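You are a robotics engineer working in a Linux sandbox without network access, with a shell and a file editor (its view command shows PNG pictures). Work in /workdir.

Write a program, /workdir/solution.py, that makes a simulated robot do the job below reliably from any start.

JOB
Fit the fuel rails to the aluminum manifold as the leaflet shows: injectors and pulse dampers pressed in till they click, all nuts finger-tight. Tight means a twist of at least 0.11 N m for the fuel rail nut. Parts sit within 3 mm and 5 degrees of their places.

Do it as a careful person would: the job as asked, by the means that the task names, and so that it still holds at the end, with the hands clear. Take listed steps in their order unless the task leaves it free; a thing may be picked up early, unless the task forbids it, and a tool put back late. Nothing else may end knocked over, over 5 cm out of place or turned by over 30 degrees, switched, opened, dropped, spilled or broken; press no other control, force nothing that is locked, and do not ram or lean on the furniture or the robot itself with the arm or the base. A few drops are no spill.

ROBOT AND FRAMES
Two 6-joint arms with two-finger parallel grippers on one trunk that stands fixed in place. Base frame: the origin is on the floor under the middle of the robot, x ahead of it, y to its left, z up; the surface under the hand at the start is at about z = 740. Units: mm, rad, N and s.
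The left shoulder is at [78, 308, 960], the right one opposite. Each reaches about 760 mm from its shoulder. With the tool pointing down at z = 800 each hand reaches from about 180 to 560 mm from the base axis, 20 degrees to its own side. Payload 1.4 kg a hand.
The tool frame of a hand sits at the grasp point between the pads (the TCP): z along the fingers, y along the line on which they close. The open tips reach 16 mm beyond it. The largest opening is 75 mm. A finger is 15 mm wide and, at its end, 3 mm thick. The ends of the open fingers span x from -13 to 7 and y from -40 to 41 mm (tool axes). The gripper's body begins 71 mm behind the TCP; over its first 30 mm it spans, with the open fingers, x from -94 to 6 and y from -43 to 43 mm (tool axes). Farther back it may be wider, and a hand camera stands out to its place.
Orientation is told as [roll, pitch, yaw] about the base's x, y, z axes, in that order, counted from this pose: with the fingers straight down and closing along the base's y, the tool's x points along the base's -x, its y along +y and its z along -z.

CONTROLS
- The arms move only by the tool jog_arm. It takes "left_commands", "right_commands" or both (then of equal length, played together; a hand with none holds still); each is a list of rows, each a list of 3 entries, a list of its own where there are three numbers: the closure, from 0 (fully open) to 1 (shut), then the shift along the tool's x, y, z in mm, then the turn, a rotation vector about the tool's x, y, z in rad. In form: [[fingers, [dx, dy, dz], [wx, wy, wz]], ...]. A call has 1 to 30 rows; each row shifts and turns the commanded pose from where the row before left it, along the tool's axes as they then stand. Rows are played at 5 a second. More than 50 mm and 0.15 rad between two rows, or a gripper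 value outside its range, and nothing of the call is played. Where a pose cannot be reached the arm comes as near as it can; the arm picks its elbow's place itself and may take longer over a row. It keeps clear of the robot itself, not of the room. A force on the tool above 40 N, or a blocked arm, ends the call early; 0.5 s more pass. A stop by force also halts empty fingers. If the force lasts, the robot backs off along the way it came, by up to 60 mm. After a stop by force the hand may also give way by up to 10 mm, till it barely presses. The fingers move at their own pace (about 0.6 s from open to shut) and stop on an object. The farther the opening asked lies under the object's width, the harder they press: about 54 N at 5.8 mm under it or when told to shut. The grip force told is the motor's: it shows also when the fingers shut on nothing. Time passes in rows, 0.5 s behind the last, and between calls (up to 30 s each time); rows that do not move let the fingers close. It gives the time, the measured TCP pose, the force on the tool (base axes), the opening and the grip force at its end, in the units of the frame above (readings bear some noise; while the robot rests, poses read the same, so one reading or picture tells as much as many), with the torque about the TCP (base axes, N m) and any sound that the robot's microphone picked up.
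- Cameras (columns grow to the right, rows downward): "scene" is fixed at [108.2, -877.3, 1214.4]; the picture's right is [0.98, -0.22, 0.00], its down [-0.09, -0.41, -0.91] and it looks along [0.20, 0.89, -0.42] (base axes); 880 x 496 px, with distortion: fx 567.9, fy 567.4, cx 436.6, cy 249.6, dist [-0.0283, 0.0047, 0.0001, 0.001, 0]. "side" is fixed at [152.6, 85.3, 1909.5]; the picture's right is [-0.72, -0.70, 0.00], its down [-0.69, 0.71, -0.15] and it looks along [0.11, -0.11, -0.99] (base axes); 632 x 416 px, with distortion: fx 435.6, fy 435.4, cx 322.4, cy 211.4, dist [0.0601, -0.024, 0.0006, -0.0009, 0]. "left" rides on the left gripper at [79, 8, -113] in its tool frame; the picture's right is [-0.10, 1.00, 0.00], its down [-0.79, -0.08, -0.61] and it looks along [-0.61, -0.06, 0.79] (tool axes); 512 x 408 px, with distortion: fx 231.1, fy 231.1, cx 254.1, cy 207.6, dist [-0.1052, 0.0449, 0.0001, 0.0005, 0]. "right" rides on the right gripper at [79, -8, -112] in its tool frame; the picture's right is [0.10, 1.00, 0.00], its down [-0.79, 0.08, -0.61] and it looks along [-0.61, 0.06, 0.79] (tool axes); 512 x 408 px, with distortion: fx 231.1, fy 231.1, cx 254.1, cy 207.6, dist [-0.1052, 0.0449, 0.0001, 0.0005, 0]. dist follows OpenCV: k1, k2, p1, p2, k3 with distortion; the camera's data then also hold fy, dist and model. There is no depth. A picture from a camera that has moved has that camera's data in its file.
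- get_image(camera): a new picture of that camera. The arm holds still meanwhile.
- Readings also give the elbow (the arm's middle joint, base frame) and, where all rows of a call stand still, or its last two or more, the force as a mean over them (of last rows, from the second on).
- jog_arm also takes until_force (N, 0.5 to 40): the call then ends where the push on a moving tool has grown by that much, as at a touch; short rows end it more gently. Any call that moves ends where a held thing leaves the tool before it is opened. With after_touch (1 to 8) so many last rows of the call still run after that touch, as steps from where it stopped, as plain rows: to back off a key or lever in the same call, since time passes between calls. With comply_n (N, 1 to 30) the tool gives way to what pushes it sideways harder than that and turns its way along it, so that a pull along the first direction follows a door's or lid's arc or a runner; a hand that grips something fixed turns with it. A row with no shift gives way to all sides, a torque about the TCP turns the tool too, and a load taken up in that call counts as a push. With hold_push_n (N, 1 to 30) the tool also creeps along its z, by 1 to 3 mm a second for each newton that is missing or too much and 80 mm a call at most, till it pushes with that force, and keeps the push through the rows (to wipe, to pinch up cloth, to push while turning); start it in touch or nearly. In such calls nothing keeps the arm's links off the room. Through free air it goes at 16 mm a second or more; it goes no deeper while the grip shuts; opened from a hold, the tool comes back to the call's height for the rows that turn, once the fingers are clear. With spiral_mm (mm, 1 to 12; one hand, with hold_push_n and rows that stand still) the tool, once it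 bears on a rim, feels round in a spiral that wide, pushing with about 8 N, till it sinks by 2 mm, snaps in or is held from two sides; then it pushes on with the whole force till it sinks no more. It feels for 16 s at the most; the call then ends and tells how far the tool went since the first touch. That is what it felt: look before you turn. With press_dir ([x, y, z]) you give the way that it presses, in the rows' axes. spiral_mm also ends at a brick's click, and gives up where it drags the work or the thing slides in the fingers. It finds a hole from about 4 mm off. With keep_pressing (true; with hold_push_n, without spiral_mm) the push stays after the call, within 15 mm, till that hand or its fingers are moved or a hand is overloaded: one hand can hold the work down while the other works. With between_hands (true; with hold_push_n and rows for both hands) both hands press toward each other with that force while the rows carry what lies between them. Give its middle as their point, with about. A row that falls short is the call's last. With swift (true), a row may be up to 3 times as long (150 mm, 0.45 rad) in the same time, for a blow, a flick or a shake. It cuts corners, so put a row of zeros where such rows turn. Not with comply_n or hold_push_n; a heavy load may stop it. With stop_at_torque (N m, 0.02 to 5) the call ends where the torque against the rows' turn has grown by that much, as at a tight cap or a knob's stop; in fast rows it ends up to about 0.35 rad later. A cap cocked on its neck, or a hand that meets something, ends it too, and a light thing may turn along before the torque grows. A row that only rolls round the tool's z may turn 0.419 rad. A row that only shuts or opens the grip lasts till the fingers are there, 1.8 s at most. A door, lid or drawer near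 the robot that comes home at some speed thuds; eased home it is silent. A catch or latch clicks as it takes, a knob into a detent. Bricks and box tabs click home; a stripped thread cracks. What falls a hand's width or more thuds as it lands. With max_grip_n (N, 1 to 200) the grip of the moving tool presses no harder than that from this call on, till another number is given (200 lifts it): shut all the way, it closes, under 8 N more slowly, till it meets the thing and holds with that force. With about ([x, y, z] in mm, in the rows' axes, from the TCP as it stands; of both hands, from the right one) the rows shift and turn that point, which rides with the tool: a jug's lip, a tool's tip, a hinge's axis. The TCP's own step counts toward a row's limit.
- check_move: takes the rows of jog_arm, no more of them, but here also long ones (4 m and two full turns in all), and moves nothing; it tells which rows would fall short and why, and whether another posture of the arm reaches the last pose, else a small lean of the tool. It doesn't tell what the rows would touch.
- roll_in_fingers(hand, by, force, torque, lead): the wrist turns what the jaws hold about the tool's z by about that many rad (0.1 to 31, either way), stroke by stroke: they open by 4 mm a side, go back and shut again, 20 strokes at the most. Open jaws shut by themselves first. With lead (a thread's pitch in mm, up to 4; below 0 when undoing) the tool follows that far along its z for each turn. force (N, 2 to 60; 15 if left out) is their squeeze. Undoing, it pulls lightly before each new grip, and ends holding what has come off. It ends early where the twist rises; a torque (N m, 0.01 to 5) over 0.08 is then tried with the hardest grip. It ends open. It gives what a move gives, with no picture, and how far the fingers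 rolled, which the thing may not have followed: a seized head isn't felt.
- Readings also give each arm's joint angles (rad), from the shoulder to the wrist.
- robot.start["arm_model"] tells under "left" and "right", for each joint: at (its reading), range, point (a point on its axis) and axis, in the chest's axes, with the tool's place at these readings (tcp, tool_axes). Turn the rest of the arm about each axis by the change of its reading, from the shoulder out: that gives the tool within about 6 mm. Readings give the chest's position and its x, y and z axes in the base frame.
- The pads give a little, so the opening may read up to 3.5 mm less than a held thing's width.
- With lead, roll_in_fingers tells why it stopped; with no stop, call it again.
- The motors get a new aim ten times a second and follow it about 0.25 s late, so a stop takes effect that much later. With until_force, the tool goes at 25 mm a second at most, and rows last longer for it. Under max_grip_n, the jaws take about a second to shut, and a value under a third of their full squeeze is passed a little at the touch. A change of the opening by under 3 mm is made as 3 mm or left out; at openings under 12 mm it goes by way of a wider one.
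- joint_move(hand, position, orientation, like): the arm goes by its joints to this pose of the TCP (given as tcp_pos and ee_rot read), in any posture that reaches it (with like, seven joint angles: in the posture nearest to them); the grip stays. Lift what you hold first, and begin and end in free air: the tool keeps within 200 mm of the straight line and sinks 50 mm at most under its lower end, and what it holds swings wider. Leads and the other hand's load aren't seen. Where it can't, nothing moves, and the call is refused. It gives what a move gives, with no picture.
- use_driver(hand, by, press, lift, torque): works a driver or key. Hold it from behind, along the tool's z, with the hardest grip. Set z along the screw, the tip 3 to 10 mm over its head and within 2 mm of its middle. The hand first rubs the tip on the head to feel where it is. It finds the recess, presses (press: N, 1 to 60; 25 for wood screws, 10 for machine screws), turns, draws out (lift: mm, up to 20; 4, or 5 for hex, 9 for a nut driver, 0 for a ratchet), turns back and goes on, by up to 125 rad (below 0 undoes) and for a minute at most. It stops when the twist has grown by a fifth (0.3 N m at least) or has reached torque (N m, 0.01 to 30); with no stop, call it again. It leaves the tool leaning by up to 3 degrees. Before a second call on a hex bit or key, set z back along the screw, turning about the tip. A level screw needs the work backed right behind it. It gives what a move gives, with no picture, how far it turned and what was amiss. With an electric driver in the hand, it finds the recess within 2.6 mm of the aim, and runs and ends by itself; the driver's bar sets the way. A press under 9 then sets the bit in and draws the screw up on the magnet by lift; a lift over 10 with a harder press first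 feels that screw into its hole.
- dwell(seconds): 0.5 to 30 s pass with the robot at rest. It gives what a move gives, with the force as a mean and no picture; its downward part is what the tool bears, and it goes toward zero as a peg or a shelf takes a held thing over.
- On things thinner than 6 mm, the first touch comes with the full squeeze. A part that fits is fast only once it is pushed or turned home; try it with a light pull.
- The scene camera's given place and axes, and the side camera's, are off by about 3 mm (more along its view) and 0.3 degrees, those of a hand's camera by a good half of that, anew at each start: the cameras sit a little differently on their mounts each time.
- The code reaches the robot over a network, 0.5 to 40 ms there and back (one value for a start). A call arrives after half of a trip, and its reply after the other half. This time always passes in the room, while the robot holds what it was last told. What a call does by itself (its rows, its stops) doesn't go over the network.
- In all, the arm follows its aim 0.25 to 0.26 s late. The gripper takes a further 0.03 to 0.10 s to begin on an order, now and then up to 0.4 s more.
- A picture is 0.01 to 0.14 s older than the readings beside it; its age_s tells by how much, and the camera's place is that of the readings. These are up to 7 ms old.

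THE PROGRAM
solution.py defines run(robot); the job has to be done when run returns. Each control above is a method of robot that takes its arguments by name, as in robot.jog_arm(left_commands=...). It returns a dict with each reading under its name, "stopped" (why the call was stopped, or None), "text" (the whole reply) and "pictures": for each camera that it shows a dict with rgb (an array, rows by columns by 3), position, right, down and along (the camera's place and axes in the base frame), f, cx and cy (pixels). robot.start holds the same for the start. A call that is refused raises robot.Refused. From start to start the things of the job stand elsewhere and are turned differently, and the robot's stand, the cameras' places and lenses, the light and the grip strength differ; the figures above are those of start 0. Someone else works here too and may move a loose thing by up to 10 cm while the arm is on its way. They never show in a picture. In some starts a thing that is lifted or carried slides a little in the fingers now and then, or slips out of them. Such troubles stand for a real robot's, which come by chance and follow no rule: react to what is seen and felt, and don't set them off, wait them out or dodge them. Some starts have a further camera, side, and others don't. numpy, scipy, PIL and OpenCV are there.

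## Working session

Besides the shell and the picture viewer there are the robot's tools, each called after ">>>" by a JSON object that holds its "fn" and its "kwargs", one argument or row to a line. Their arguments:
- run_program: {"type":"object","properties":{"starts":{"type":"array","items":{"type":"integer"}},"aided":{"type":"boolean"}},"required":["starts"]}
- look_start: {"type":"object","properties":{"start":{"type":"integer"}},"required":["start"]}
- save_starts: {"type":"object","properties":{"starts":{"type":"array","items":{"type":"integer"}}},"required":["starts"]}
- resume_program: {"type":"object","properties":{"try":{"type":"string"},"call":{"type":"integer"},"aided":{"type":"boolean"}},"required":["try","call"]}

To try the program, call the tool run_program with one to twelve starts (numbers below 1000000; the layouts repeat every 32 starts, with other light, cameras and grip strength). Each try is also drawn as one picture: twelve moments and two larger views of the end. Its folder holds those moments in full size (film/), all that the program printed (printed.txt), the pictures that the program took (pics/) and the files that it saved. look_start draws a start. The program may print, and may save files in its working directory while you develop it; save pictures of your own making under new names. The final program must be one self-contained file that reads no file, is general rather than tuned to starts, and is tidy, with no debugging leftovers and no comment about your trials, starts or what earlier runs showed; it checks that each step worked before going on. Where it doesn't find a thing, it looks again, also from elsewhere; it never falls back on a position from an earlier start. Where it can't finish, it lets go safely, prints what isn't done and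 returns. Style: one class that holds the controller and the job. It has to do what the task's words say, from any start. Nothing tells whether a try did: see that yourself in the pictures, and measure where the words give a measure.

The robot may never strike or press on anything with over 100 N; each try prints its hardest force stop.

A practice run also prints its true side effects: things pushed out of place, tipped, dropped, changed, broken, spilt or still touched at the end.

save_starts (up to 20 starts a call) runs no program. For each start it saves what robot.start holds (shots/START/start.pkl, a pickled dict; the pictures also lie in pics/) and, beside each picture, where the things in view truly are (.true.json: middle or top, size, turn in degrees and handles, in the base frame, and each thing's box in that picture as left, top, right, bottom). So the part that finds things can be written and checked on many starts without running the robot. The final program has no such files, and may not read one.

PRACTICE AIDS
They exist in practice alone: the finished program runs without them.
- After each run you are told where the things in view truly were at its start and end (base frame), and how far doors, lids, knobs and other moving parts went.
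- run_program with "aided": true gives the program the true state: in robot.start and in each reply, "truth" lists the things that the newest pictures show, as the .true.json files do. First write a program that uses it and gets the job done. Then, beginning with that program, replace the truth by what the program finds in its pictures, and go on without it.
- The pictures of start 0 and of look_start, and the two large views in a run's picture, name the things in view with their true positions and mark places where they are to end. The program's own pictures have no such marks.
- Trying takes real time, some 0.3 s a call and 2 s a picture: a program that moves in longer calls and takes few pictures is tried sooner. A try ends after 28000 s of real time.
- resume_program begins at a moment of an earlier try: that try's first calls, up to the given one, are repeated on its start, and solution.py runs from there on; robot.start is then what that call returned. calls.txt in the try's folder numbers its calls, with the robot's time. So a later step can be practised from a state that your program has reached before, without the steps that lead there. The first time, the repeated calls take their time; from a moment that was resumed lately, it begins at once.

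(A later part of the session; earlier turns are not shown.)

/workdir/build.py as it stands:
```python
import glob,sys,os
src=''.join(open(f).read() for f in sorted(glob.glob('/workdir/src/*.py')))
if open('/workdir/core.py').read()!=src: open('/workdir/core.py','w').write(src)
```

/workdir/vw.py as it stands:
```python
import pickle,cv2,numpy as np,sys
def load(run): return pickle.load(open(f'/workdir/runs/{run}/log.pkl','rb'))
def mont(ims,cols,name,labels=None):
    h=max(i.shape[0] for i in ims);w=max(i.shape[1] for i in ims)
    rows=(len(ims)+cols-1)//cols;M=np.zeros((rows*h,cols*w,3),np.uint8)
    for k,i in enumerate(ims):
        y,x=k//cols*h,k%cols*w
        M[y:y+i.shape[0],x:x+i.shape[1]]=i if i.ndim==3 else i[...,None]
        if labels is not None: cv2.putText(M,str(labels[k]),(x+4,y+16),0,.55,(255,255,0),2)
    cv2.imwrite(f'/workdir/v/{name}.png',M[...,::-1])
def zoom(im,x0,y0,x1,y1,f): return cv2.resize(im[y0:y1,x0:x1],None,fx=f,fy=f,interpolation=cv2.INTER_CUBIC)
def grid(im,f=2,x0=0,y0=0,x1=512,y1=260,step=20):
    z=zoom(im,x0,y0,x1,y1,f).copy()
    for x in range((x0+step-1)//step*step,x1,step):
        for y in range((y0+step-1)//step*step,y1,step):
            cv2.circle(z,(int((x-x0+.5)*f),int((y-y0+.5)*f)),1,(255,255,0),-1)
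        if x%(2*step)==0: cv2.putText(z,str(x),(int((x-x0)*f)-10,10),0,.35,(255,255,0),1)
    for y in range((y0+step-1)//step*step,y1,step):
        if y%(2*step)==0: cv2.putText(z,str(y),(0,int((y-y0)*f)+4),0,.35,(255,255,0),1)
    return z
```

```bash
cd /workdir && sed -n 330,616p src/g_job.py
```

```text
        view.pose = true_frames(view.arm, view.angles, view.pull)[6] @ true_mount(view.arm)
        return view

    def viewpoints(self, arm, point, distances, count=400, without=(), lowest=SAFE_HEIGHT):
        """Random clear postures in which the hand's camera has the point in plain sight."""
        draw = self.random.uniform
        T = tool_at((0, 0, 0), heading(point - shoulder(arm.side)) + draw(-1, 1, count), draw(-0.4, 0.9, count),
                    draw(-1.8, 1.8, count))
        T[:, :3, 3] = point - (T[:, :3, :3] @ (arm.mount[:3, 3] + GAZE * draw(*distances, (count, 1)))[..., None])[..., 0]
        angles = readings_for(arm, T)
        able = (slack(arm, angles) > 0.08) & (angles[:, 2] > -0.85) & (T[:, 2, 3] > BENCH + lowest)
        rays = (T[able] @ arm.mount)[:, :3, 3] - point
        angles = angles[able][cast(point, unit(rays), self.scene(without=without))[0] > np.linalg.norm(rays, axis=1)]
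        scene = self.scene(arm if self.other(arm).held else None)
        return angles[self.room(arm, angles, scene) > min(arm.doubt + 10, 29)] if len(angles) else angles

    def fixed_views(self, fresh=True):
        """Pictures from the cameras that stand in the room."""
        pictures = {name: picture for name, picture in self.robot.start["pictures"].items() if name not in SIDES}
        if fresh:
            pictures = {name: self.robot.get_image(camera=name)["pictures"][name] for name in pictures}
        views = [view_of(picture) for picture in pictures.values()]
        for view in views:
            view.wood = wood_tint(view)
        return views

    def find_manifold(self, views):
        """Seeks the manifold all over these pictures; gives whether it was found."""
        prior = stiffness([20, 20, 0.1], [1e-3, 1e-3, 0.1])
        scene = [thing for arm in self.arms for thing in self.shapes_of(arm)] * (self.manifold is not None)
        best = max((fit([view], MANIFOLD, spot_manifold(view), prior, scene, (4, 3, 2, 2)) for view in views),
                   key=lambda found: found.score)
        log("manifold", best.scores, best.pose[:3, 3], heading(best.pose[:3, 0]))
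        if best.score > 0.3:
            self.move_manifold(best.pose)
        return best.score > 0.3

    def move_manifold(self, T):
        """Lists the manifold, with all that is fitted to it, at a new pose."""
        for part in self.parts:
            if part.seat:
                part.pose = levelled(T) @ inverse(self.manifold) @ part.pose
        self.manifold = levelled(T)
        self.bench = self.manifold if self.bench is None else self.bench

    def seek_manifold(self):
        """Looks for the manifold with the arms out of the way, then from the hands."""
        for arm in self.arms:
            self.attempt(self.park, arm)
        if self.find_manifold(self.fixed_views()):
            return
        for arm in self.arms:
            self.go(arm, backward(arm.side, tool_at((380, 80 * arm.side, BENCH + 230), -0.3 * arm.side, 0.1)))
            if self.find_manifold([self.look(arm)]):
                return
            self.park(arm)
        raise Mishap("the manifold isn't seen")

    def fit_mount(self, arm):
        """Finds how the camera sits on its mount from the open fingertips in its picture."""
        view = view_of(self.robot.start["pictures"][arm.name])
        view.pose, view.size = arm.mount, np.array([view.size[0], 262])
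        tips = body([solid("robot", apply(T, s.corners)) for shape, T in hand_scene(np.eye(4), arm.opening)[1:]
                     for s in shape.solids])
        prior = pivoted(np.diag(ARM_SPREAD[24:] ** -2.0), arm.mount[:3, 3])
        found = fit([view], tips, np.eye(4), prior, [(PALM, np.eye(4))], reaches=(5, 4, 3, 2, 2))
        log("mount", found.score, difference(inverse(found.pose) @ arm.mount, arm.mount))
        if found.score > 0.4:
            arm.mount = inverse(found.pose) @ arm.mount
            arm.mount_spread = np.r_[0.3, 0.2, 0.3, 0.002, 0.002, 0.002]

    def sight_manifold(self, view):
        """Fits the manifold in a hand's picture and adds that to the arm's sightings."""
        arm, best = view.arm, None
        for attempt in range(12 if arm.doubt > 10 else 2):
            guess = nudged(self.manifold, np.r_[self.random.normal(0, arm.doubt / 3 * (attempt > 0), 3), 0, 0, 0])
            found = fit([view], MANIFOLD, guess, stiffness(arm.doubt, arm.doubt / 500), most=400,
                        reaches=(20, 14, 10, 8, 5, 3) if arm.doubt > 10 or attempt else (6, 4))
            found = fit([view], MANIFOLD, found.pose, stiffness(20, 0.1), reaches=(3, 2, 2), most=1000)
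            best = found if best is None or found.score > best.score else best
            if best.score > 0.55:
                break
        log("sight", arm.name, attempt, round(best.score, 2), round(best.count), difference(best.pose, self.manifold) * [1, 1, 1, 57, 57, 57])
        if best.score < 0.45 or best.count < 80:
            return False
        spread = np.linalg.inv(best.seen + stiffness(20, 0.1)) + np.linalg.inv(stiffness(0.3, 0.001))
        arm.sightings.append(Record(angles=view.angles, pull=view.pull, seen=inverse(view.pose) @ best.pose,
                                    root=np.linalg.cholesky(np.linalg.inv(spread)).T))
        misses = refine_arm(arm, self.manifold, (0.01, 0.01, 1e-4))
        arm.doubt = max(3.0, 45 / len(arm.sightings) ** 1.3)
        log("   misses", misses)
        return True

    def calibrate(self, arm, count=10):
        """Learns the arm's errors from pictures of the manifold, taken in postures as unlike as can be."""
        taken, views = [], []
        for attempt in range(2 * count):
            if len(arm.sightings) >= count:
                break
            reach = (290, 340) if len(arm.sightings) < 2 else (200, 300)
            options = np.vstack([self.viewpoints(arm, apply(self.manifold, (0, y * arm.side, PORT_TOP + 1)), reach, 150)
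                                 for y in (-20, 30, 80)])
            if not len(options):
                continue
            weights = np.array([3, 1.5, 1.5, 1.2, 1.2, 0.5])
            novelty = np.linalg.norm((options[:, None] - np.reshape(taken, (-1, 6))) * weights, axis=2).min(1, initial=9)
            goal = options[np.argmax(novelty - 0.2 * np.abs(options - arm.angles).max(1))]
            taken.append(goal)
            if self.attempt(self.go, arm, goal):
                views.append(self.look(arm))
                self.sight_manifold(views[-1])
        return [self.placed(view) for view in views]

    def find_leaflet(self, views):
        """Finds the standing leaflet by the foot of its sheet, and keeps the room behind it."""
        ys = np.linspace(-204, 204, 28)
        paper = [(3, y, 14) for y in ys] + [(3 + 0.58 * up, y, 14 + up) for y in (-205, 205) for up in (5, 10, 15, 20)]
        bench = [(-12, y, 0) for y in ys] + [(3 + 0.58 * up, y, 14 + up) for y in (-218, 218) for up in (0, 3, 6, 9)]
        mark, T = climb(contrast(views, "paper", paper, bench), self.manifold[None] @ shift(220, 0, 0), (45, 110, 0.1),
                        2500, (1, 0.15, 0.08, 0.04, 0.02))
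        log("leaflet", mark, T[:2, 3], heading(T[:3, 0]))
        if mark > 0.12:
            self.fixtures = [(wedge(218), T)]

    def sweep(self, cells, enough):
        """Yields pictures from the hands till all but enough of these points of the bench have been in plain sight."""
        cells = cells[clearance(cells, self.scene()) > 0]
        for arm in self.arms:
            mine, left = cells[:, 1] * arm.side >= 0, np.ones(len(cells), bool)
            while (mine & left).sum() > enough:
                todo = cells[mine & left]
                aims = todo[self.random.integers(len(todo), size=10)]
                options = np.vstack([self.viewpoints(arm, aim, (220, 330), 120) for aim in aims])
                if not len(options):
                    break
                gains = well_placed(true_frames(arm, options)[:, 6] @ arm.mount, todo).sum(1)
                gains = gains / (1 + 0.25 * np.abs(options - arm.angles).max(1))
                if gains.max() < 1 or not self.attempt(self.go, arm, options[gains.argmax()]):
                    break
                view = self.look(arm)
                seen = well_placed(view.pose, cells) & shown(view, cells, self.scene())
                log("sweep", arm.name, len(todo), round(gains.max()), (seen & mine & left).sum())
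                yield view
                if not (seen & mine & left).any():
                    break
                left &= ~seen
            cells = cells[left]
            self.attempt(self.park, arm)

    def levels_at(self, point, doubt=10.0):
        """The heights of the surfaces on which something may rest near a point."""
        for board, T in self.boards:
            within = (board.half - np.abs(apply(inverse(T), point)[:2])).min()
            if within > -doubt:
                return [BENCH + board.height] + [BENCH] * int(within < doubt)
        return [BENCH]

    def sockets(self, kind):
        """The poses in which a part of this kind stands in a hole of a board."""
        sunk = {"injector": (RACK, 7.6, COLLAR), "spacer": (TRAY, 8.7, 14.0), "damper": (TRAY, 5.5, 9.9)}
        return [T @ shift(x, y, board.height - sunk[kind.name][2]) for board, T in self.boards for x, y, r in board.holes
                if kind.name in sunk and board is sunk[kind.name][0] and r == sunk[kind.name][1]]

    def identify(self, view, patch, paint, known):
        """The fit of a resting part of this paint that best explains a patch, or None; known lists the part there."""
        tries = [(part.kind, part.pose) for part in known]
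        for kind in self.kinds.values():
            if kind.paint == paint and patch.area < 9 * kind.area:
                rests = [set_down(kind, swing(rest.up, Z), level * Z) for rest in kind.rests
                         for level in self.levels_at(patch.spot, 20)]
                if kind.name == "spacer" and BENCH + TRAY.height in self.levels_at(patch.spot, 20):
                    rests += [shift(0, 0, BENCH + TRAY.height - sunk) for sunk in (7, 14)]
                for group, most in [([rest], 2) for rest in rests] if paint == "brass" else [(rests, 4)]:
                    tries += [(kind, T @ spin(2, yaw)) for T in guesses(view, kind, patch, group, most)
                              for yaw in ((0, 0.35, 0.7) if kind.name == "nut" and abs(T[2, 2]) > 0.9 else (0,))]
                for socket in self.sockets(kind):
                    if np.linalg.norm(project(view, apply(socket, kind.spots.mean(0))) - patch.middle) < 14 * patch.scale:
                        tries += [(kind, T) for T in guesses(view, kind, patch, [socket], 2)]
        return best_rest(view, patch, tries, self.scene(without=self.loose()), known[0].support if known else {})

    def notice(self, view, reach=380.0):
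        """Adds the parts that a picture shows newly or better than before, and forgets those that it shows gone."""
        mask_known(view, self.scene(without=self.loose()) + self.loads(), self.bench)
        near = np.array([shift(x, y, 0) for x in (-5, 0, 5) for y in (-5, 0, 5)])
        for part in self.loose():
            spots = apply(part.pose, part.kind.spots)
            if well_placed(view.pose, spots).all() and shown(view, spots, self.scene(without=[part]) + self.loads()).all():
                if showing(view, part.kind.paint, project(view, apply_all(near, spots))).mean(1).max() < 0.25:
                    log("gone", part.kind.name, part.pose[:3, 3])
                    self.forget(part)
                    self.leads.append(spots.mean(0))
        for kind in (self.kinds[name] for name in ("rail", "injector", "nut", "spacer")):
            for patch in patches(view, kind, reach):
                there = [part for part in self.loose() if kind.paint in ("black", part.kind.paint)
                         and touches(view, part, patch)]
                if len(there) > 1 or there and (there[0].kind.paint != kind.paint or there[0].worth > 0.6 * patch.scale):
                    continue
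                found = self.identify(view, patch, kind.paint, there)
                if found and bench_margin(self.bench, apply(found.pose, found.kind.shape.middle)) > 4:
                    self.enter(found, found.merit * found.visible * patch.scale, there)

    def enter(self, found, worth, same):
        """Lists a newly fitted part, unless a better sighting claims its patch or its room."""
        spots = apply(found.pose, found.kind.spots)
        same = same + [part for part in self.loose() if part.kind.paint == found.kind.paint
                       and (clearance(spots, [(part.kind.shape, part.pose)]) < 1).mean() > 0.1]
        if all(worth > part.worth for part in same):
            part = same[0] if same else Record(seat=None, shunned=[], seen_from=[])
            self.parts = [other for other in self.parts if not any(other is old for old in same)] + [part]
            part.kind, part.pose, part.merit, part.worth = found.kind, found.pose, found.merit * found.visible, worth
            part.support = found.support

    def loads(self):
        """What the hands hold, as part of a scene."""
        return [(arm.held.kind.shape, self.tool(arm) @ inverse(arm.grasp)) for arm in self.arms if arm.held]

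    def look_at(self, part, point, distances, demerit, arms):
        """A near picture of a part by the first of these arms that can take it, from the way with the least demerit."""
        for arm in arms:
            options = self.viewpoints(arm, point, distances, 1200, [part], 45)
            if not arm.held and len(options):
                ways = unit((true_frames(arm, options)[:, 6] @ arm.mount)[:, :3, 3] - point)
                if self.attempt(self.go, arm, options[np.argmin(demerit(ways) + 0.4 * np.abs(options - arm.angles).max(1))]):
                    return self.look(arm)
        return None

    def inspect(self, part):
        """Takes a close look at a loose part from a new side; gives whether it is still listed."""
        middle, steep = apply(part.pose, part.kind.shape.middle), 0.52 if part.kind.paint == "brass" else 0.78
        sides = np.reshape(part.seen_from, (-1, 3)).T
        view = self.look_at(part, middle, (210, 260) if part.kind.name == "rail" else (150, 200),
                            lambda ways: 6 * np.abs(ways[:, 2] - steep) + 2 * np.maximum(ways @ sides - 0.5, 0).sum(1),
                            sorted(self.arms, key=lambda arm: -arm.side * middle[1]))
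        if view:
            part.worth = min(part.worth, 0.15)
            part.seen_from.append(unit(view.pose[:3, 3] - middle))
            self.notice(view)
        log("   inspect", part.kind.name, middle, round(part.worth, 2), {k: round(v) for k, v in part.support.items() if v})
        if part.worth <= 0.15:
            self.forget(part)
            self.leads.append(middle)
        return self.listed(part)

    def examine(self, paint):
        """Inspects the loose parts of a paint till it is clear what they are and how they lie."""
        for _ in range(3):
            for part in sorted(self.loose(), key=lambda part: part.pose[1, 3]):
                if part.kind.paint == paint and self.listed(part):
                    unclear = sum(part.support.values()) > SURE + 4
                    if len(part.seen_from) < (1 + 2 * unclear if paint == "brass" else part.worth < 0.15):
                        self.inspect(part)

    def survey(self):
        """Finds the boards and the loose parts."""
        views = list(self.sweep(bench_cells(self.bench), 12))
        boards = [(board, find_board(views, board, self.manifold)) for board in (RACK, TRAY)]
        self.boards = [(board, T) for board, T in boards if T is not None]
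        while views:
            self.notice(views.pop())
        for part in sorted(self.loose(), key=lambda part: part.pose[1, 3]):
            if part.merit < 0.45 and self.listed(part):
                self.inspect(part)
        self.leads = []
        log("PARTS", *[f"\n  {p.kind.name} {apply(p.pose, p.kind.shape.middle).round()} up {p.pose[2, 2]:.1f} m {p.merit:.2f} w {p.worth:.2f}" for p in self.parts])

    def search(self, kind):
        """Looks for the missing parts of a kind: round the places where things were lost, else all over the bench."""
        cells, leads, self.leads = bench_cells(self.bench), self.leads, []
        regions = [cells[np.linalg.norm(cells[:, :2] - lead[:2], axis=1) < reach] for lead in leads for reach in (50, 140)]
        wanted = sum(seat.part is None for seat in self.seats[kind.name]) if leads else len(self.loose(kind)) + 1
        for region in regions or [cells]:
            if len(self.loose(kind)) < wanted:
                for view in self.sweep(region, len(region) // 150):
                    self.notice(view)
                    if len(self.loose(kind)) >= wanted:
                        break
        self.leads = []

    def listed(self, part):
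        return any(part is other for other in self.parts)

    def forget(self, part):
        self.parts = [other for other in self.parts if other is not part]

    def loose(self, kind=None):
        return [part for part in self.parts if part.seat is None and (kind is None or part.kind is kind)
                and not any(part is arm.held for arm in self.arms)]
```

```bash
cd /workdir && grep -nE "MISHAP|DONE|PLAN|PARTS|gone|inspect|confirm" runs/038_start39/out.txt | sed 's/  */ /g' | cut -c1-200 | tail -n +30 | head -70; grep -A24 PARTS runs/038_start39/out.txt | head -26
```

```text
244: 617 #326 confirm injector 0.55 [0.57 0.54] [-1.98 0.71 0.41]
249: 625 #334 PLAN 6.2 l@rack[384 312] t0 l51 w29.0 | l@rack[384 312] t0 l12 w16.4 | l@seat[ 334 -100] t0 l12 w16.4
256: 645 #344 PLAN injector [ 3.67 16.74] l@[384 313] t0 l12 w16.4 | l@seat[ 334 -100] t0 l12 w16.4
257: 655 #347 confirm injector 0.63 [0.64] [ 1.1 0.78 -0.22]
262: 664 #355 PLAN 1.6 l@seat[ 334 -100] t0 l14 w16.0
284: 707 #381 DONE injector
285: 707 #381 PLAN injector [16.8] l@[450 382] t91 l6 w29.8 | l@[460 474] t91 l6 w29.8 | l@[460 474] t91 l41 w29.8 | l@rack[442 312] t0 l50 w29.8 | l@rack[442 312] t0 l24 w16.4 | l@seat[334 -10] t0 l2
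286: 718 #384 confirm injector 0.57 [0.59] [-1.46 -0.88 -0.01]
291: 727 #393 PLAN 12.3 l@[469 466] t91 l6 w29.0 | l@[469 466] t91 l41 w29.8 | l@rack[442 312] t0 l50 w29.8 | l@rack[442 312] t0 l24 w16.4 | l@seat[334 -10] t0 l24 w16.4
294: 740 #399 PLAN injector [10.66] l@[469 466] t91 l41 w29.8 | l@rack[442 312] t0 l50 w29.8 | l@rack[442 312] t0 l24 w16.4 | l@seat[334 -10] t0 l24 w16.4
295: 753 #404 confirm injector 0.35 [0.4 0.3] [-0.26 -1.65 1.04]
300: 762 #413 PLAN 6.3 l@rack[442 312] t0 l50 w29.0 | l@rack[442 312] t0 l24 w16.4 | l@seat[334 -10] t0 l24 w16.4
308: 780 #423 PLAN injector [3.73] l@[442 313] t0 l24 w16.4 | l@seat[334 -10] t0 l24 w16.4
309: 790 #426 confirm injector 0.52 [0.52] [ 1.98 0.01 -0.01]
313: 795 #431 PLAN 2.7 l@seat[334 -10] t0 l29 w16.1
333: 832 #452 DONE injector
334: 832 #452 PLAN injector [20.23] l@[355 200] t91 l2 w18.7 | l@[460 474] t91 l3 w18.7 | l@[460 474] t91 l41 w29.8 | l@rack[442 312] t0 l50 w29.8 | l@rack[442 312] t0 l24 w16.4 | l@seat[334 80] t0 l2
335: 845 #454 confirm injector 0.69 [0.7] [0.75 0.53 0.24]
340: 852 #461 PLAN 12.2 l@[460 474] t91 l2 w17.4 | l@[460 474] t91 l41 w29.8 | l@rack[442 312] t0 l50 w29.8 | l@rack[442 312] t0 l24 w16.4 | l@seat[334 80] t0 l24 w16.4
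343: 868 #467 PLAN injector [10.58] l@[460 474] t91 l41 w29.8 | l@rack[442 312] t0 l50 w29.8 | l@rack[442 312] t0 l24 w16.4 | l@seat[334 80] t0 l24 w16.4
344: 881 #472 confirm injector 0.55 [0.61 0.48] [-1.72 0.99 -0.27]
349: 888 #478 PLAN 6.2 l@rack[384 312] t0 l51 w29.0 | l@rack[384 312] t0 l24 w16.4 | l@seat[334 80] t0 l24 w16.4
356: 906 #488 PLAN injector [3.65] l@[384 313] t0 l24 w16.4 | l@seat[334 80] t0 l24 w16.4
357: 916 #491 confirm injector 0.52 [0.53] [2.03 0.46 0.1 ]
361: 921 #496 PLAN 1.6 l@seat[334 80] t0 l29 w16.0
382: 960 #519 DONE injector
384: 960 #519 PLAN spacer [3.58 3.58 3.63 3.58] r@[ 531 -255] t0 l40 w15.2 | r@seat[490 -55] t0 l40 w15.2
385: 970 #524 confirm spacer 0.76 [0.73 0.81] [-1.84 0.86 0.14]
390: 978 #532 PLAN 1.5 r@seat[490 -55] t0 l39 w14.6
399: 996 #544 DONE spacer
400: 996 #544 PLAN spacer [3.58 3.63 3.58] r@[ 420 -179] t0 l40 w15.2 | r@seat[490 35] t0 l40 w15.2
401:1000 #548 confirm spacer 0.2 [0.41 0.58] [ 0.34 -0.59 -0.65]
402:1004 #550 inspect spacer [ 419.65 -179.17 758.57] 0.1 {('spacer', 0): 9, ('spacer', 1): 12}
403:1004 #550 MISHAP fetch the part isn't where it was
410:1030 #563 PLAN spacer [3.63 3.58 3.58] r@[ 421 -179] t0 l40 w15.2 | r@seat[490 35] t0 l40 w15.2
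411:1035 #567 confirm spacer 0.23 [0.43 0.58] [-0.62 -0.89 -0.47]
412:1040 #569 inspect spacer [ 420.89 -179.3 758.64] 0.1 {('spacer', 0): 9, ('spacer', 1): 12}
413:1040 #569 MISHAP fetch the part isn't where it was
416:1052 #574 PLAN spacer [3.63 3.58 3.58] r@[ 420 -179] t0 l40 w15.2 | r@seat[490 35] t0 l40 w15.2
417:1059 #578 confirm spacer 0.19 [0.47 0.58] [ 0.62 -0.25 -0.78]
418:1062 #580 inspect spacer [ 419.54 -179.23 758.48] 0.1 {('spacer', 0): 5, ('spacer', 1): 12}
419:1062 #580 MISHAP fetch the part isn't where it was
422:1074 #585 PLAN spacer [3.63 3.58 3.58] r@[ 420 -180] t0 l40 w15.2 | r@seat[490 35] t0 l40 w15.2
423:1081 #589 confirm spacer 0.21 [0.44 0.56] [ 0.04 0.08 -0.72]
424:1085 #591 inspect spacer [ 420.11 -179.63 758.47] 0.1 {('spacer', 0): 5, ('spacer', 1): 12}
425:1085 #591 MISHAP fetch the part isn't where it was
429:1099 #598 PLAN spacer [3.63 3.58 3.58] r@[ 420 -179] t0 l40 w15.2 | r@seat[490 35] t0 l40 w15.2
430:1104 #602 confirm spacer 0.3 [0.47 0.55] [ 0.44 -1.32 -1.04]
431:1108 #604 inspect spacer [ 419.75 -178.59 758.51] 0.1 {('spacer', 1): 12}
432:1108 #604 MISHAP fetch the part isn't where it was
434:1111 #606 PLAN spacer [3.63 3.58 3.58] r@[ 421 -180] t0 l40 w15.2 | r@seat[490 35] t0 l40 w15.2
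435:1116 #610 confirm spacer 0.21 [0.44 0.57] [-0.84 0.15 -0.71]
436:1119 #612 inspect spacer [ 421.13 -179.92 758.49] 0.1 {('spacer', 1): 12}
437:1119 #612 MISHAP fetch the part isn't where it was
440:1130 #617 PLAN spacer [3.63 3.58 3.58] r@[ 420 -179] t0 l40 w15.2 | r@seat[490 35] t0 l40 w15.2
441:1136 #621 confirm spacer 0.25 [0.41 0.53] [ 0.19 -1.54 -0.75]
442:1140 #623 inspect spacer [ 419.5 -178.52 758.54] 0.1 {('spacer', 1): 12}
443:1140 #623 MISHAP fetch the part isn't where it was
448:1161 #632 PLAN spacer [3.63 3.58 3.58] r@[ 421 -180] t0 l40 w15.2 | r@seat[490 35] t0 l40 w15.2
449:1167 #636 confirm spacer 0.24 [0.46 0.57] [-0.5 -0.2 -0.46]
450:1172 #638 inspect spacer [ 420.7 -179.65 758.45] 0.1 {('spacer', 0): 6, ('spacer', 1): 12}
451:1172 #638 MISHAP fetch the part isn't where it was
454:1185 #643 PLAN spacer [3.63 3.58 3.58] r@[ 420 -179] t0 l40 w15.2 | r@seat[490 35] t0 l40 w15.2
455:1191 #647 confirm spacer 0.26 [0.45 0.57] [ 0.45 -0.49 -1.29]
456:1195 #649 inspect spacer [ 419.6 -178.9 758.52] 0.1 {('spacer', 1): 12}
457:1195 #649 MISHAP fetch the part isn't where it was
459:1198 #651 PLAN spacer [3.63 3.58 3.58] r@[ 420 -180] t0 l40 w15.2 | r@seat[490 35] t0 l40 w15.2
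460:1203 #655 confirm spacer 0.3 [0.47 0.57] [-0.22 0.11 -0.82]
461:1207 #657 inspect spacer [ 419.93 -179.75 758.61] 0.1 {('spacer', 1): 12}
462:1207 #657 MISHAP fetch the part isn't where it was
 195 #93 PARTS 
  spacer [ 420. -179.  759.] up 1.0 m 0.68 w 0.48 
  nut [ 334. -284.  762.] up 1.0 m 0.64 w 0.51 
  nut [ 364. -201.  745.] up 1.0 m 0.53 w 0.43 
  nut [ 231. -319.  745.] up 1.0 m 0.61 w 0.42 
  damper [ 533. -310.  753.] up 1.0 m 0.69 w 0.54 
  damper [ 506. -195.  754.] up 1.0 m 0.79 w 0.74 
  spacer [ 531. -255.  758.] up 1.0 m 0.65 w 0.63 
  nut [ 415. -463.  745.] up 1.0 m 0.65 w 0.57 
  rail [ 213. -156.  761.] up 1.0 m 0.63 w 0.45 
  spacer [ 222. -373.  759.] up 1.0 m 0.78 w 0.67 
  spacer [ 252. -440.  759.] up 1.0 m 0.77 w 0.62 
  injector [579. 151. 749.] up -0.0 m 0.54 w 0.54 
  rail [205. 175. 761.] up 1.0 m 0.61 w 0.53 
  injector [378. 176. 748.] up -0.0 m 0.69 w 0.55 
  injector [570. 291. 748.] up -0.0 m 0.68 w 0.60 
  injector [475. 202. 749.] up -0.0 m 0.65 w 0.54 
  injector [263. 314. 749.] up -0.0 m 0.63 w 0.53 
  injector [470. 408. 748.] up -0.0 m 0.59 w 0.47
 195 #93 CHECKPOINT 93 bearings
 195 #93 PLAN injector [17.11] l@[610 161] t91 l26 w29.8 | l@[332 519] t91 l26 w29.8 | l@[332 519] t91 l51 w29.8 | l@rack[326 250] t0 l40 w29.8 | l@rack[326 250] t0 l40 w28.9 | l@seat[ 466 -100] t0 l40 w28.9
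 215 #95    confirm injector 0.54 [0.55] [-1.42  0.24 -0.18]
 217 #97       settle 2 [-1.98 -0.03  2.45]
 220 #99    shut 29.1 29.8 12 [-0.96  0.01 -0.08]
 221 #101    grasp 7 0.54 113 [ 0.6  -0.43 -0.37] [-3.21  2.06  1.19]
```

```bash
cd /workdir && cat src/e_finder.py | sed -n 1,130p; cat mm.py; ls runs/038_start39/fits | grep -E "^54[5-9]|^56[4-7]"
```

```text
# ---------------------------------------------------------------------------
# Finding: patches of a part's colour give guesses, which the outline then tests
# ---------------------------------------------------------------------------

SURE = 12.0  # the most support that one guise of a part can have over another


def wood_tint(view):
    """The log colour of the bench, the measure for all other colours of that camera."""
    tint = np.log(view.image[::3, ::3] + 10)
    red, yellow = tint[..., 0] - tint[..., 1], tint[..., 1] - tint[..., 2]
    wooden = (red > 0.05) & (red < 0.5) & (yellow > 0.2) & (yellow < 0.7) & (tint[..., 0] > 4.4)
    return np.median(tint[wooden], axis=0) if wooden.sum() > 50 else TINTS[PAINT["wood"]]


def likeness(view, paint):
    """For each pixel, from 0 to 1, how well it matches a paint."""
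    if paint not in view.likeness:
        tint = np.log(view.image + 10) - view.wood.astype(np.float32)
        red, yellow, light = tint[..., 0] - tint[..., 1], tint[..., 1] - tint[..., 2], tint.mean(2)
        if paint in ("black", "hole"):
            around = cv2.morphologyEx(light, cv2.MORPH_CLOSE, np.ones((55, 55), np.uint8))
            margin = np.minimum((-0.3 - light) / 0.3, (around - light - 0.3) / 0.3)
            if paint == "black":
                warmth = (view.image[..., 0] + 3) / (view.image[..., 2] + 3) / np.exp(view.wood[0] - view.wood[2])
                margin = np.minimum.reduce([margin - 0.7 * np.clip((warmth - 0.6) / 0.25, 0, 1), (1.12 - warmth) / 0.2,
                                            (red + 0.45) / 0.1])
        else:
            margin = {"teal": (-0.45 - red) / 0.3, "red": (red - 0.42) / 0.25,
                      "brass": np.minimum((yellow - 0.24 + 0.1 * np.minimum(light + 0.5, 0)) / 0.2, (0.45 - red) / 0.1),
                      "paper": np.minimum((-0.25 - red - yellow) / 0.15, (light + 0.05) / 0.2)}[paint]
        view.likeness[paint] = np.clip(0.5 + margin, 0, 1).astype(np.float32)
    return view.likeness[paint]


def mask_known(view, scene, bench):
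    """Marks the pixels that show known things other than wood, or what lies off the bench."""
    columns, rows = np.meshgrid(np.arange(0, view.size[0] + 3, 4.0), np.arange(0, view.size[1] + 3, 4.0))
    eye, spots = view.pose[:3, 3], on_level(view, np.c_[columns.ravel(), rows.ravel()] + 1.5, BENCH + 12)
    known = bench_margin(bench, spots) < -10
    known[~known] = cast(eye, unit(spots[~known] - eye), [*scene, *in_sight(view)])[1] != PAINT["wood"]
    known = np.kron(known.reshape(rows.shape), np.ones((4, 4))).astype(np.uint8)
    view.known = cv2.dilate(known, np.ones((5, 5), np.uint8))[:view.size[1], :view.size[0]] > 0


def patches(view, kind, reach):
    """The patches that have a kind's colour and size and show nothing known, with their middles and some pixels."""
    mask = ((likeness(view, kind.paint) > 0.5) & ~view.known).astype(np.uint8)
    count, labels, stats, middles = cv2.connectedComponentsWithStats(cv2.morphologyEx(mask, cv2.MORPH_OPEN, np.ones((3, 3))))
    found = []
    for k in range(1, count):
        spot = on_level(view, middles[k], BENCH + 18)[0]
        distance = np.linalg.norm(spot - view.pose[:3, 3])
        area = stats[k, cv2.CC_STAT_AREA] * (distance / view.focal[0]) ** 2
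        if distance < reach and 0.35 * kind.area < area < 9 * kind.area:
            pixels = np.argwhere(labels == k)[:, ::-1]
            found.append(Record(middle=middles[k], spot=spot, area=area, scale=view.focal[0] / distance, box=stats[k, :4],
                                pixels=pixels[np.random.default_rng(0).permutation(len(pixels))[:50]]))
    return found


def touches(view, part, patch):
    """Whether a known part accounts for a good share of a patch."""
    pixels = project(view, apply(part.pose, part.kind.shape.points[::7]))
    return (np.linalg.norm(pixels[:, None] - patch.pixels, axis=2).min(0) < 5 * patch.scale).mean() > 0.3


def bench_margin(bench, points):
    """How far inside the edges of the bench these points lie; bench is the pose in which the manifold first stood."""
    x, y, _ = np.moveaxis(apply(inverse(bench), points), -1, 0)
    return np.minimum(np.minimum(x + 250, 480 - x), 640 - np.abs(y))


def bench_cells(bench, pitch=25, height=24.0):
    """Points over all of the bench that lies before the arms."""
    cells = np.array([(x, y, BENCH + height) for x in range(150, 770, pitch) for y in range(-600, 601, pitch)])
    return cells[bench_margin(bench, cells) > 15]


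def set_down(kind, T, spot):
    """The pose of a part that is turned as T, with its middle over a spot and its lowest point on that level."""
    return shift(spot - np.r_[apply(T, kind.shape.middle)[:2], apply(T, kind.shape.corners)[:, 2].min()]) @ T


def climb(merit, poses, spread, count=80, scales=(1, 0.4, 0.15)):
    """From these poses, random level steps (x, y, heading) towards the highest merit; gives it and its pose."""
    random = np.random.default_rng(0)
    for scale in scales:
        steps = scale * random.normal(0, spread, (count, 3))
        moved = poses[random.integers(len(poses), size=count)]
        moved[:, :3, :3] = spin(2, steps[:, 2])[:, :3, :3] @ moved[:, :3, :3]
        moved[:, :2, 3] += steps[:, :2]
        poses = np.r_[poses, moved]
        marks = merit(poses)
        poses, count = poses[np.argsort(-marks)[:max(5, count // 100)]], min(count, 500)
    return marks.max(), poses[0]


def showing(view, paint, pixels, unknown=0.3):
    return np.where(inside(view, pixels), sample(likeness(view, paint), pixels), unknown)


def paint_shown(view, kind, T, scene):
    """The share of a part that nothing else hides, and how well its paint shows where it should."""
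    spots = apply(T, kind.spots)
    spots = spots[shown(view, spots, scene)]
    bare = cast(view.pose[:3, 3], unit(spots - view.pose[:3, 3]), [(kind.shape, T)])[1] == PAINT[kind.paint]
    bare |= bare.sum() < 6
    return len(spots) / len(kind.spots), showing(view, kind.paint, project(view, spots[None, bare])).mean() if len(spots) else 0.0


def contrast(views, paint, inner, outer):
    """A merit of poses: how much better their inner points show a paint than their outer points."""
    points, weights = np.vstack([inner, outer]), np.r_[np.ones(len(inner)), -np.ones(len(outer))] / len(inner)
    return lambda poses: np.mean([showing(view, paint, project(view, apply_all(poses, points))) @ weights
                                  for view in views], axis=0)


def guesses(view, kind, patch, rests, most=4):
    """These resting poses, turned and shifted so that the part's colour and a patch best cover each other."""
    grain = 1.4 * np.sqrt(kind.area / len(kind.spots)) * patch.scale + 0.5
    evidence = np.where(view.known, np.float32(0.6), likeness(view, kind.paint))
    centre = kind.spots.mean(0)

    def overlap(poses):
        pixels = project(view, apply_all(poses, kind.spots - centre)).astype(np.float32)
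        gaps = ((pixels ** 2).sum(2)[..., None] - 2 * pixels @ patch.pixels.T).min(1) + (patch.pixels ** 2).sum(1)
        return np.where(inside(view, pixels), sample(evidence, pixels), 0.6).mean(1) * (1 / (1 + gaps / grain ** 2)).mean(1)

import sys,glob,os
from dev import *
# mm.py RUN start:call[:k] ... -> v/a.png montage of fits
ims=[];L=[];cols=5;size=300
for a in sys.argv[2:]:
    if '=' in a: exec(a);continue
    s,n,*k=a.split(':')
    for p in sorted(glob.glob(f'runs/{sys.argv[1]}_start{s}/fits/{n}_*{k[0] if k else ""}*')):
        im=cv2.imread(p)[...,::-1];f=size/im.shape[0];ims.append(cv2.resize(im,None,fx=f,fy=f,interpolation=cv2.INTER_AREA));L.append(s+':'+p.split('/')[-1][:-4])
mont(ims,min(cols,len(ims)),'a',L)
548_84_spacer.png
567_85_spacer.png
```

```bash
cd /workdir && ls runs/038_start39/views | sort -n | awk '$1+0>544 && $1+0<570' | tr '\n' ' '; cat m.py; cat dev.py | head -60
```

```text
546.pkl 548.pkl 550.pkl 552.pkl 555.pkl 557.pkl 559.pkl 561.pkl 563.pkl 565.pkl 567.pkl 569.pkl import sys,glob
from dev import *
# m.py run n1 n2 ... : views ; f<n> : fits ; p<n>: pics
r=sys.argv[1];ims=[];L=[]
box=(130,40,390,280);f=2;cols=3
for a in sys.argv[2:]:
    if '=' in a: exec(a);continue
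    if a[0]=='f':
        for p in sorted(glob.glob(f'runs/{r}/fits/{a[1:]}_*')): ims.append(cv2.imread(p)[...,::-1]);L.append(p.split('/')[-1][:-4])
    else: ims.append(zoom(u8(view_at(r,int(a))),*box,f));L.append(a)
if os.path.exists('v/a.png'): os.remove('v/a.png')
mont(ims,min(cols,len(ims)),'a',L)
import subprocess,pickle,sys,time,os
exec(open('/workdir/build.py').read())
from core import *
from vw import *
np.set_printoptions(precision=2,suppress=True,linewidth=170)
def draw(view,items,scene=(),f=2,box=None,col=(255,255,0),raw=None):
    x0,y0,x1,y1=box or (0,0,*view.size)
    im=zoom(np.clip(view.image if raw is None else raw,0,255).astype(np.uint8),x0,y0,x1,y1,f).copy()
    for k,(shape,T) in enumerate(items):
        e=outline(view,shape,T,[*scene,*[it for j,it in enumerate(items) if j!=k]],3000)
        for u in (project(view,apply(T,e.points))-[x0,y0]+.5)*f-.5:
            cv2.circle(im,(int(u[0]*16),int(u[1]*16)),8,col,-1,cv2.LINE_AA,4)
    return im
def around(view,P,r):
    u=project(view,P);x=int(np.clip(u[0]-r,0,view.size[0]-2*r));y=int(np.clip(u[1]-r,0,view.size[1]-2*r));return (x,y,x+2*r,y+2*r)
def motions(B,alt):
    DP=np.zeros((len(alt),len(B.points),3))
    for i,s in enumerate(B.solids):
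        m=np.flatnonzero(B.owners==i)
        if not len(m): continue
        a,b=s.edges[:,0],s.edges[:,1];t=np.clip(((B.points[m][:,None]-a)*(b-a)).sum(2)/((b-a)**2).sum(1),0,1)
        j=np.linalg.norm(a+t[...,None]*(b-a)-B.points[m][:,None],axis=2).argmin(1);t=t[np.arange(len(m)),j][:,None]
        for k,S in enumerate(alt):
            c=S[i].corners
            if c.shape==s.corners.shape and np.allclose(c,s.corners): continue
            d=lambda p:c[np.linalg.norm(p[:,None]-c,axis=2).argmin(1)]-p
            DP[k,m]=np.clip(((1-t)*d(a[j])+t*d(b[j]))/.05,-3,3)
    return DP
def calibrate(make,P,free,groups,iters=5,reaches=(4,3,2,2,2),sig=2.0,verbose=True):
    """groups: list of Record(views,pose,prior,scene); refines shape parameters and each group's pose."""
    P=dict(P);P00=dict(P)
    for g in groups: g.mean=getattr(g,'mean',g.pose)
    for it in range(iters):
        reach=reaches[min(it,len(reaches)-1)];B=make(P);alt=[make({**P,k:P[k]+.05}).solids for k in free];n=len(free)
        DP=motions(B,alt)
        H=np.eye(n)/sig**2;b=-np.array([P[k]-P00[k] for k in free])/sig**2;sc=[]
        for g in groups:
            r=fit(g.views,B,g.pose,g.prior,getattr(g,'scene',()),reaches=(reach,reach),mean=g.mean,most=1200);g.pose=r.pose;g.score=r.score;sc.append(r.score)
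            A=np.zeros((6+n,6+n));c=np.zeros(6+n);A[:6,:6]=g.prior;c[:6]=-g.prior@difference(g.pose,g.mean)
            for v in g.views:
                e=outline(v,B,g.pose,getattr(g,'scene',()),1200)
                if len(e.rows)<4: continue
                f=find_edges(v,e,g.pose,reach);J=slopes(v,apply(g.pose,e.points),f.normal,g.pose[:3,3]);own=B.owners[e.rows]
                Js=np.einsum('nj,knj->nk',J[:,:3]@g.pose[:3,:3],DP[:,e.rows])
                J=np.c_[J,Js];w=e.weights*f.strength/(1+(f.offset/(reach/3))**2)**2
                A+=J.T@(J*w[:,None]);c+=J.T@(w*f.offset)
            K=A[6:,:6]@np.linalg.inv(A[:6,:6]);H+=A[6:,6:]-K@A[:6,6:];b+=c[6:]-K@c[:6]
        d=np.linalg.solve(H,b)*1.3
        for k,x in zip(free,d): P[k]+=x
        if verbose: print('score',round(np.mean(sc),3),'step',round(np.abs(d).max(),2))
    sd=np.sqrt(np.diag(np.linalg.inv(H)))
    print(' '.join(f'{k}={P[k]:.2f}({s:.2f})' for k,s in zip(free,sd)))
    return P
def views_of(run,f='views.pkl'):
    arms,man,V=pickle.load(open(f'/workdir/runs/{run}/{f}','rb'))
    for v in V:
        v.image=v.image.astype(np.float32);v.likeness={};v.arm=[a for a in arms if a.name==v.name][0]
        v.pose=true_frames(v.arm,v.angles,v.pull)[6]@true_mount(v.arm);v.own=hand_scene(inverse(true_mount(v.arm)),getattr(v,'opening',75))
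    return arms,man,V
def u8(v,g=1): return np.clip(v.image*g,0,255).astype(np.uint8)
```

```bash
cd /workdir && python3 m.py 038_start39 "box=(0,0,512,408)" f=1 cols=3 546 548 550 565 567 569
```

```text
(no output)
```

View /workdir/v/a.png

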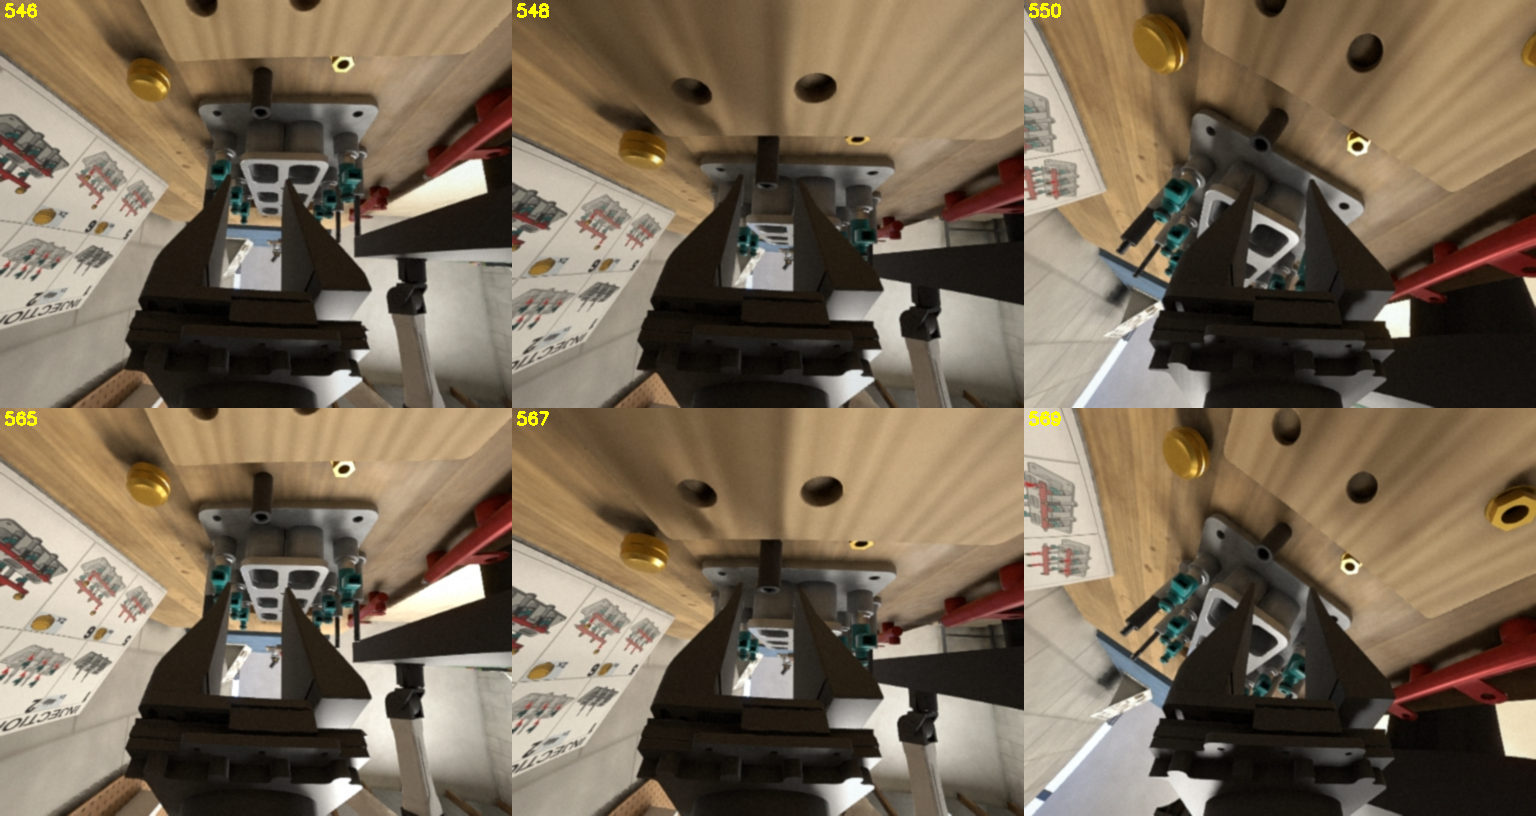

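```bash
cd /workdir && grep -nE "MISHAP|DONE|PLAN|gone|inspect|confirm|shut|blocked" runs/038_start34/out.txt | sed 's/  */ /g' | cut -c1-170 | awk '/MISHAP/{f=1} f' | head -64
```

```text
95: 223 #99 MISHAP fetch the part isn't where it was
96: 223 #99 PLAN injector [21.63] l@[664 261] t91 l29 w18.7 | l@[332 549] t91 l29 w18.7 | l@[332 549] t91 l41 w29.8 | l@rack[439 366] t0 l50 w29.8 | l@rack[439 366] t0 l2
97: 239 #102 confirm injector 0.49 [0.49] [-0.7 -1.65 -1.1 ]
100: 248 #109 shut 17.5 18.7 12 [ 1.68 1.45 -1.26]
102: 249 #111 PLAN 12.8 l@[332 549] t91 l26 w17.5 | l@[332 549] t91 l41 w29.8 | l@rack[439 366] t0 l50 w29.8 | l@rack[439 366] t0 l24 w28.9 | l@seat[463 -47] t0 l24 w28.9
105: 264 #117 PLAN injector [16.75 10.59 10.63 18.38 10.62] l@[542 439] t91 l42 w29.8 | l@rack[439 366] t0 l50 w29.8 | l@rack[439 366] t0 l24 w28.9 | l@seat[463 -47] t0 l
106: 275 #121 confirm injector 0.43 [0.53 0.33] [-2.21 -0.44 0.43]
108: 279 #124 shut 29.2 29.8 12 [0.48 0.73 0.28]
110: 280 #126 PLAN 6.2 l@rack[439 366] t0 l51 w29.2 | l@rack[439 366] t0 l24 w28.9 | l@seat[463 -47] t0 l24 w28.9
118: 301 #137 PLAN injector [16.76 3.7 10.63 18.39 10.63] l@[439 367] t0 l24 w28.9 | l@seat[463 -47] t0 l24 w28.9
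119: 311 #139 confirm injector 0.5 [0.5] [ 2.11 -2.44 -0.34]
122: 319 #146 shut 28.8 28.9 18 [0.94 1.71 1.02]
124: 320 #148 PLAN 1.5 l@seat[463 -47] t0 l27 w28.8
137: 361 #168 shut 28.7 28.9 18 [ 0.26 -0.75 -0.86]
145: 370 #175 DONE injector
146: 370 #175 PLAN injector [16.76 10.64 18.39 10.63] l@[332 549] t91 l41 w29.8 | l@rack[439 366] t0 l50 w29.8 | l@rack[439 366] t0 l40 w28.9 | l@seat[463 43] t0 l40 w28.
147: 384 #180 confirm injector 0.45 [0.52 0.37] [-2.63 -2.61 1.13]
150: 389 #184 shut 29.0 29.8 12 [ 0.43 -0.6 -1.21]
152: 390 #186 PLAN 6.2 l@rack[323 367] t0 l48 w29.0 | l@rack[323 367] t0 l40 w28.9 | l@seat[463 43] t0 l40 w28.9
159: 413 #196 PLAN injector [16.76 10.64 18.39 3.71] l@[324 367] t0 l40 w28.9 | l@seat[463 43] t0 l40 w28.9
160: 424 #200 confirm injector 0.33 [0.43 0.27] [ 0.89 -1.48 -0.69]
163: 430 #204 shut 28.8 28.9 18 [ 0.75 0.22 -1.05]
165: 431 #206 PLAN 1.5 l@seat[463 43] t0 l39 w28.8
178: 463 #224 shut 28.6 28.9 18 [-0.93 -0.99 0.44]
185: 472 #230 DONE injector
186: 472 #230 PLAN injector [16.71 10.58 18.33] l@[368 467] t91 l42 w29.8 | l@rack[381 366] t0 l50 w29.8 | l@rack[381 366] t0 l24 w16.4 | l@seat[463 133] t0 l24 w16.4
187: 483 #234 confirm injector 0.4 [0.5 0.28] [-1.75 0.44 1.63]
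190: 490 #239 shut 29.2 29.8 12 [0.21 0.91 0.18]
192: 491 #241 PLAN 6.2 l@rack[381 366] t0 l51 w29.2 | l@rack[381 366] t0 l24 w16.4 | l@seat[463 133] t0 l24 w16.4
199: 512 #251 PLAN injector [16.71 3.65 18.33] l@[382 366] t0 l24 w16.4 | l@seat[463 133] t0 l24 w16.4
200: 523 #254 confirm injector 0.52 [0.53] [ 1.19 -0.93 0.1 ]
202: 527 #257 shut 15.8 16.4 18 [-0.09 -0.88 -0.64]
204: 529 #259 PLAN 1.6 l@seat[463 133] t0 l29 w15.8
216: 560 #277 shut 29.0 28.9 12 [-0.64 0.29 0.03]
224: 569 #284 DONE injector
225: 569 #284 PLAN injector [16.72 18.34] l@[369 238] t91 l6 w29.8 | l@[332 549] t91 l6 w29.8 | l@[332 549] t91 l41 w29.8 | l@rack[323 367] t0 l50 w29.8 | l@rack[323 367]
226: 577 #286 confirm injector 0.62 [0.62] [ 1.01 -1.39 0.25]
229: 583 #291 shut 29.2 29.8 9 [0.35 0.68 0.27]
231: 584 #293 PLAN 12.5 l@[317 474] t91 l6 w29.2 | l@[317 474] t91 l41 w29.8 | l@rack[323 367] t0 l50 w29.8 | l@rack[323 367] t0 l12 w16.4 | l@seat[331 -47] t0 l12 w16.4
234: 594 #298 PLAN injector [10.59 18.35] l@[317 474] t91 l41 w29.8 | l@rack[323 367] t0 l50 w29.8 | l@rack[323 367] t0 l12 w16.4 | l@seat[331 -47] t0 l12 w16.4
235: 602 #302 confirm injector 0.43 [0.52 0.32] [0.18 1.16 1.89]
238: 610 #308 shut 29.0 29.8 12 [-0.28 0.06 0.05]
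240: 611 #310 PLAN 6.2 l@rack[323 367] t0 l47 w29.0 | l@rack[323 367] t0 l12 w16.4 | l@seat[331 -47] t0 l12 w16.4
247: 632 #320 PLAN injector [ 3.67 18.34] l@[324 366] t0 l12 w16.4 | l@seat[331 -47] t0 l12 w16.4
248: 642 #323 confirm injector 0.61 [0.63] [ 0.63 0.2 -0.21]
250: 646 #326 shut 15.8 16.4 18 [-0.59 -1.16 -0.42]
252: 648 #328 PLAN 1.6 l@seat[331 -47] t0 l15 w15.8
264: 680 #346 shut 28.6 28.9 18 [-0.78 0.36 -0.61]
272: 689 #353 DONE injector
273: 689 #353 PLAN injector [18.41] l@[545 356] t91 l6 w29.8 | l@[460 459] t91 l6 w29.8 | l@[460 459] t91 l41 w29.8 | l@rack[381 366] t0 l50 w29.8 | l@rack[381 366] t0 l2
274: 700 #356 confirm injector 0.0 [0.02] [-0.19 1.71 -0.05]
275: 700 #356 MISHAP fetch the part isn't where it was
276: 700 #356 PLAN injector [20.06 23.5 ] l@[238 400] t91 l27 w18.5 | l@[317 474] t91 l27 w18.5 | l@[317 474] t91 l41 w29.8 | l@rack[381 366] t0 l50 w29.8 | l@rack[381 36
277: 714 #358 confirm injector 0.6 [0.63] [1.28 2.27 0.81]
279: 718 #361 shut 17.4 18.5 18 [ 0.05 1.16 -1.26]
281: 719 #363 PLAN 12.3 l@[317 474] t91 l25 w17.4 | l@[317 474] t91 l41 w29.8 | l@rack[381 366] t0 l50 w29.8 | l@rack[381 366] t0 l24 w16.4 | l@seat[331 43] t0 l24 w16.4
284: 729 #368 PLAN injector [10.66] l@[317 474] t91 l41 w29.8 | l@rack[381 366] t0 l50 w29.8 | l@rack[381 366] t0 l24 w16.4 | l@seat[331 43] t0 l24 w16.4
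285: 736 #372 confirm injector 0.44 [0.51 0.37] [1.05 0.68 1.31]
287: 740 #375 shut 29.2 29.8 12 [-0.41 0.38 -1.33]
289: 741 #377 PLAN 6.3 l@rack[381 366] t0 l51 w29.2 | l@rack[381 366] t0 l24 w16.4 | l@seat[331 43] t0 l24 w16.4
297: 767 #389 PLAN injector [3.73] l@[382 366] t0 l24 w16.4 | l@seat[331 43] t0 l24 w16.4
298: 775 #392 confirm injector 0.51 [0.52] [ 2.45 -0.99 0.09]
300: 779 #395 shut 15.8 16.4 18 [ 0.03 -0.7 -0.75]
302: 780 #397 PLAN 3.7 l@seat[331 43] t0 l30 w15.8
```

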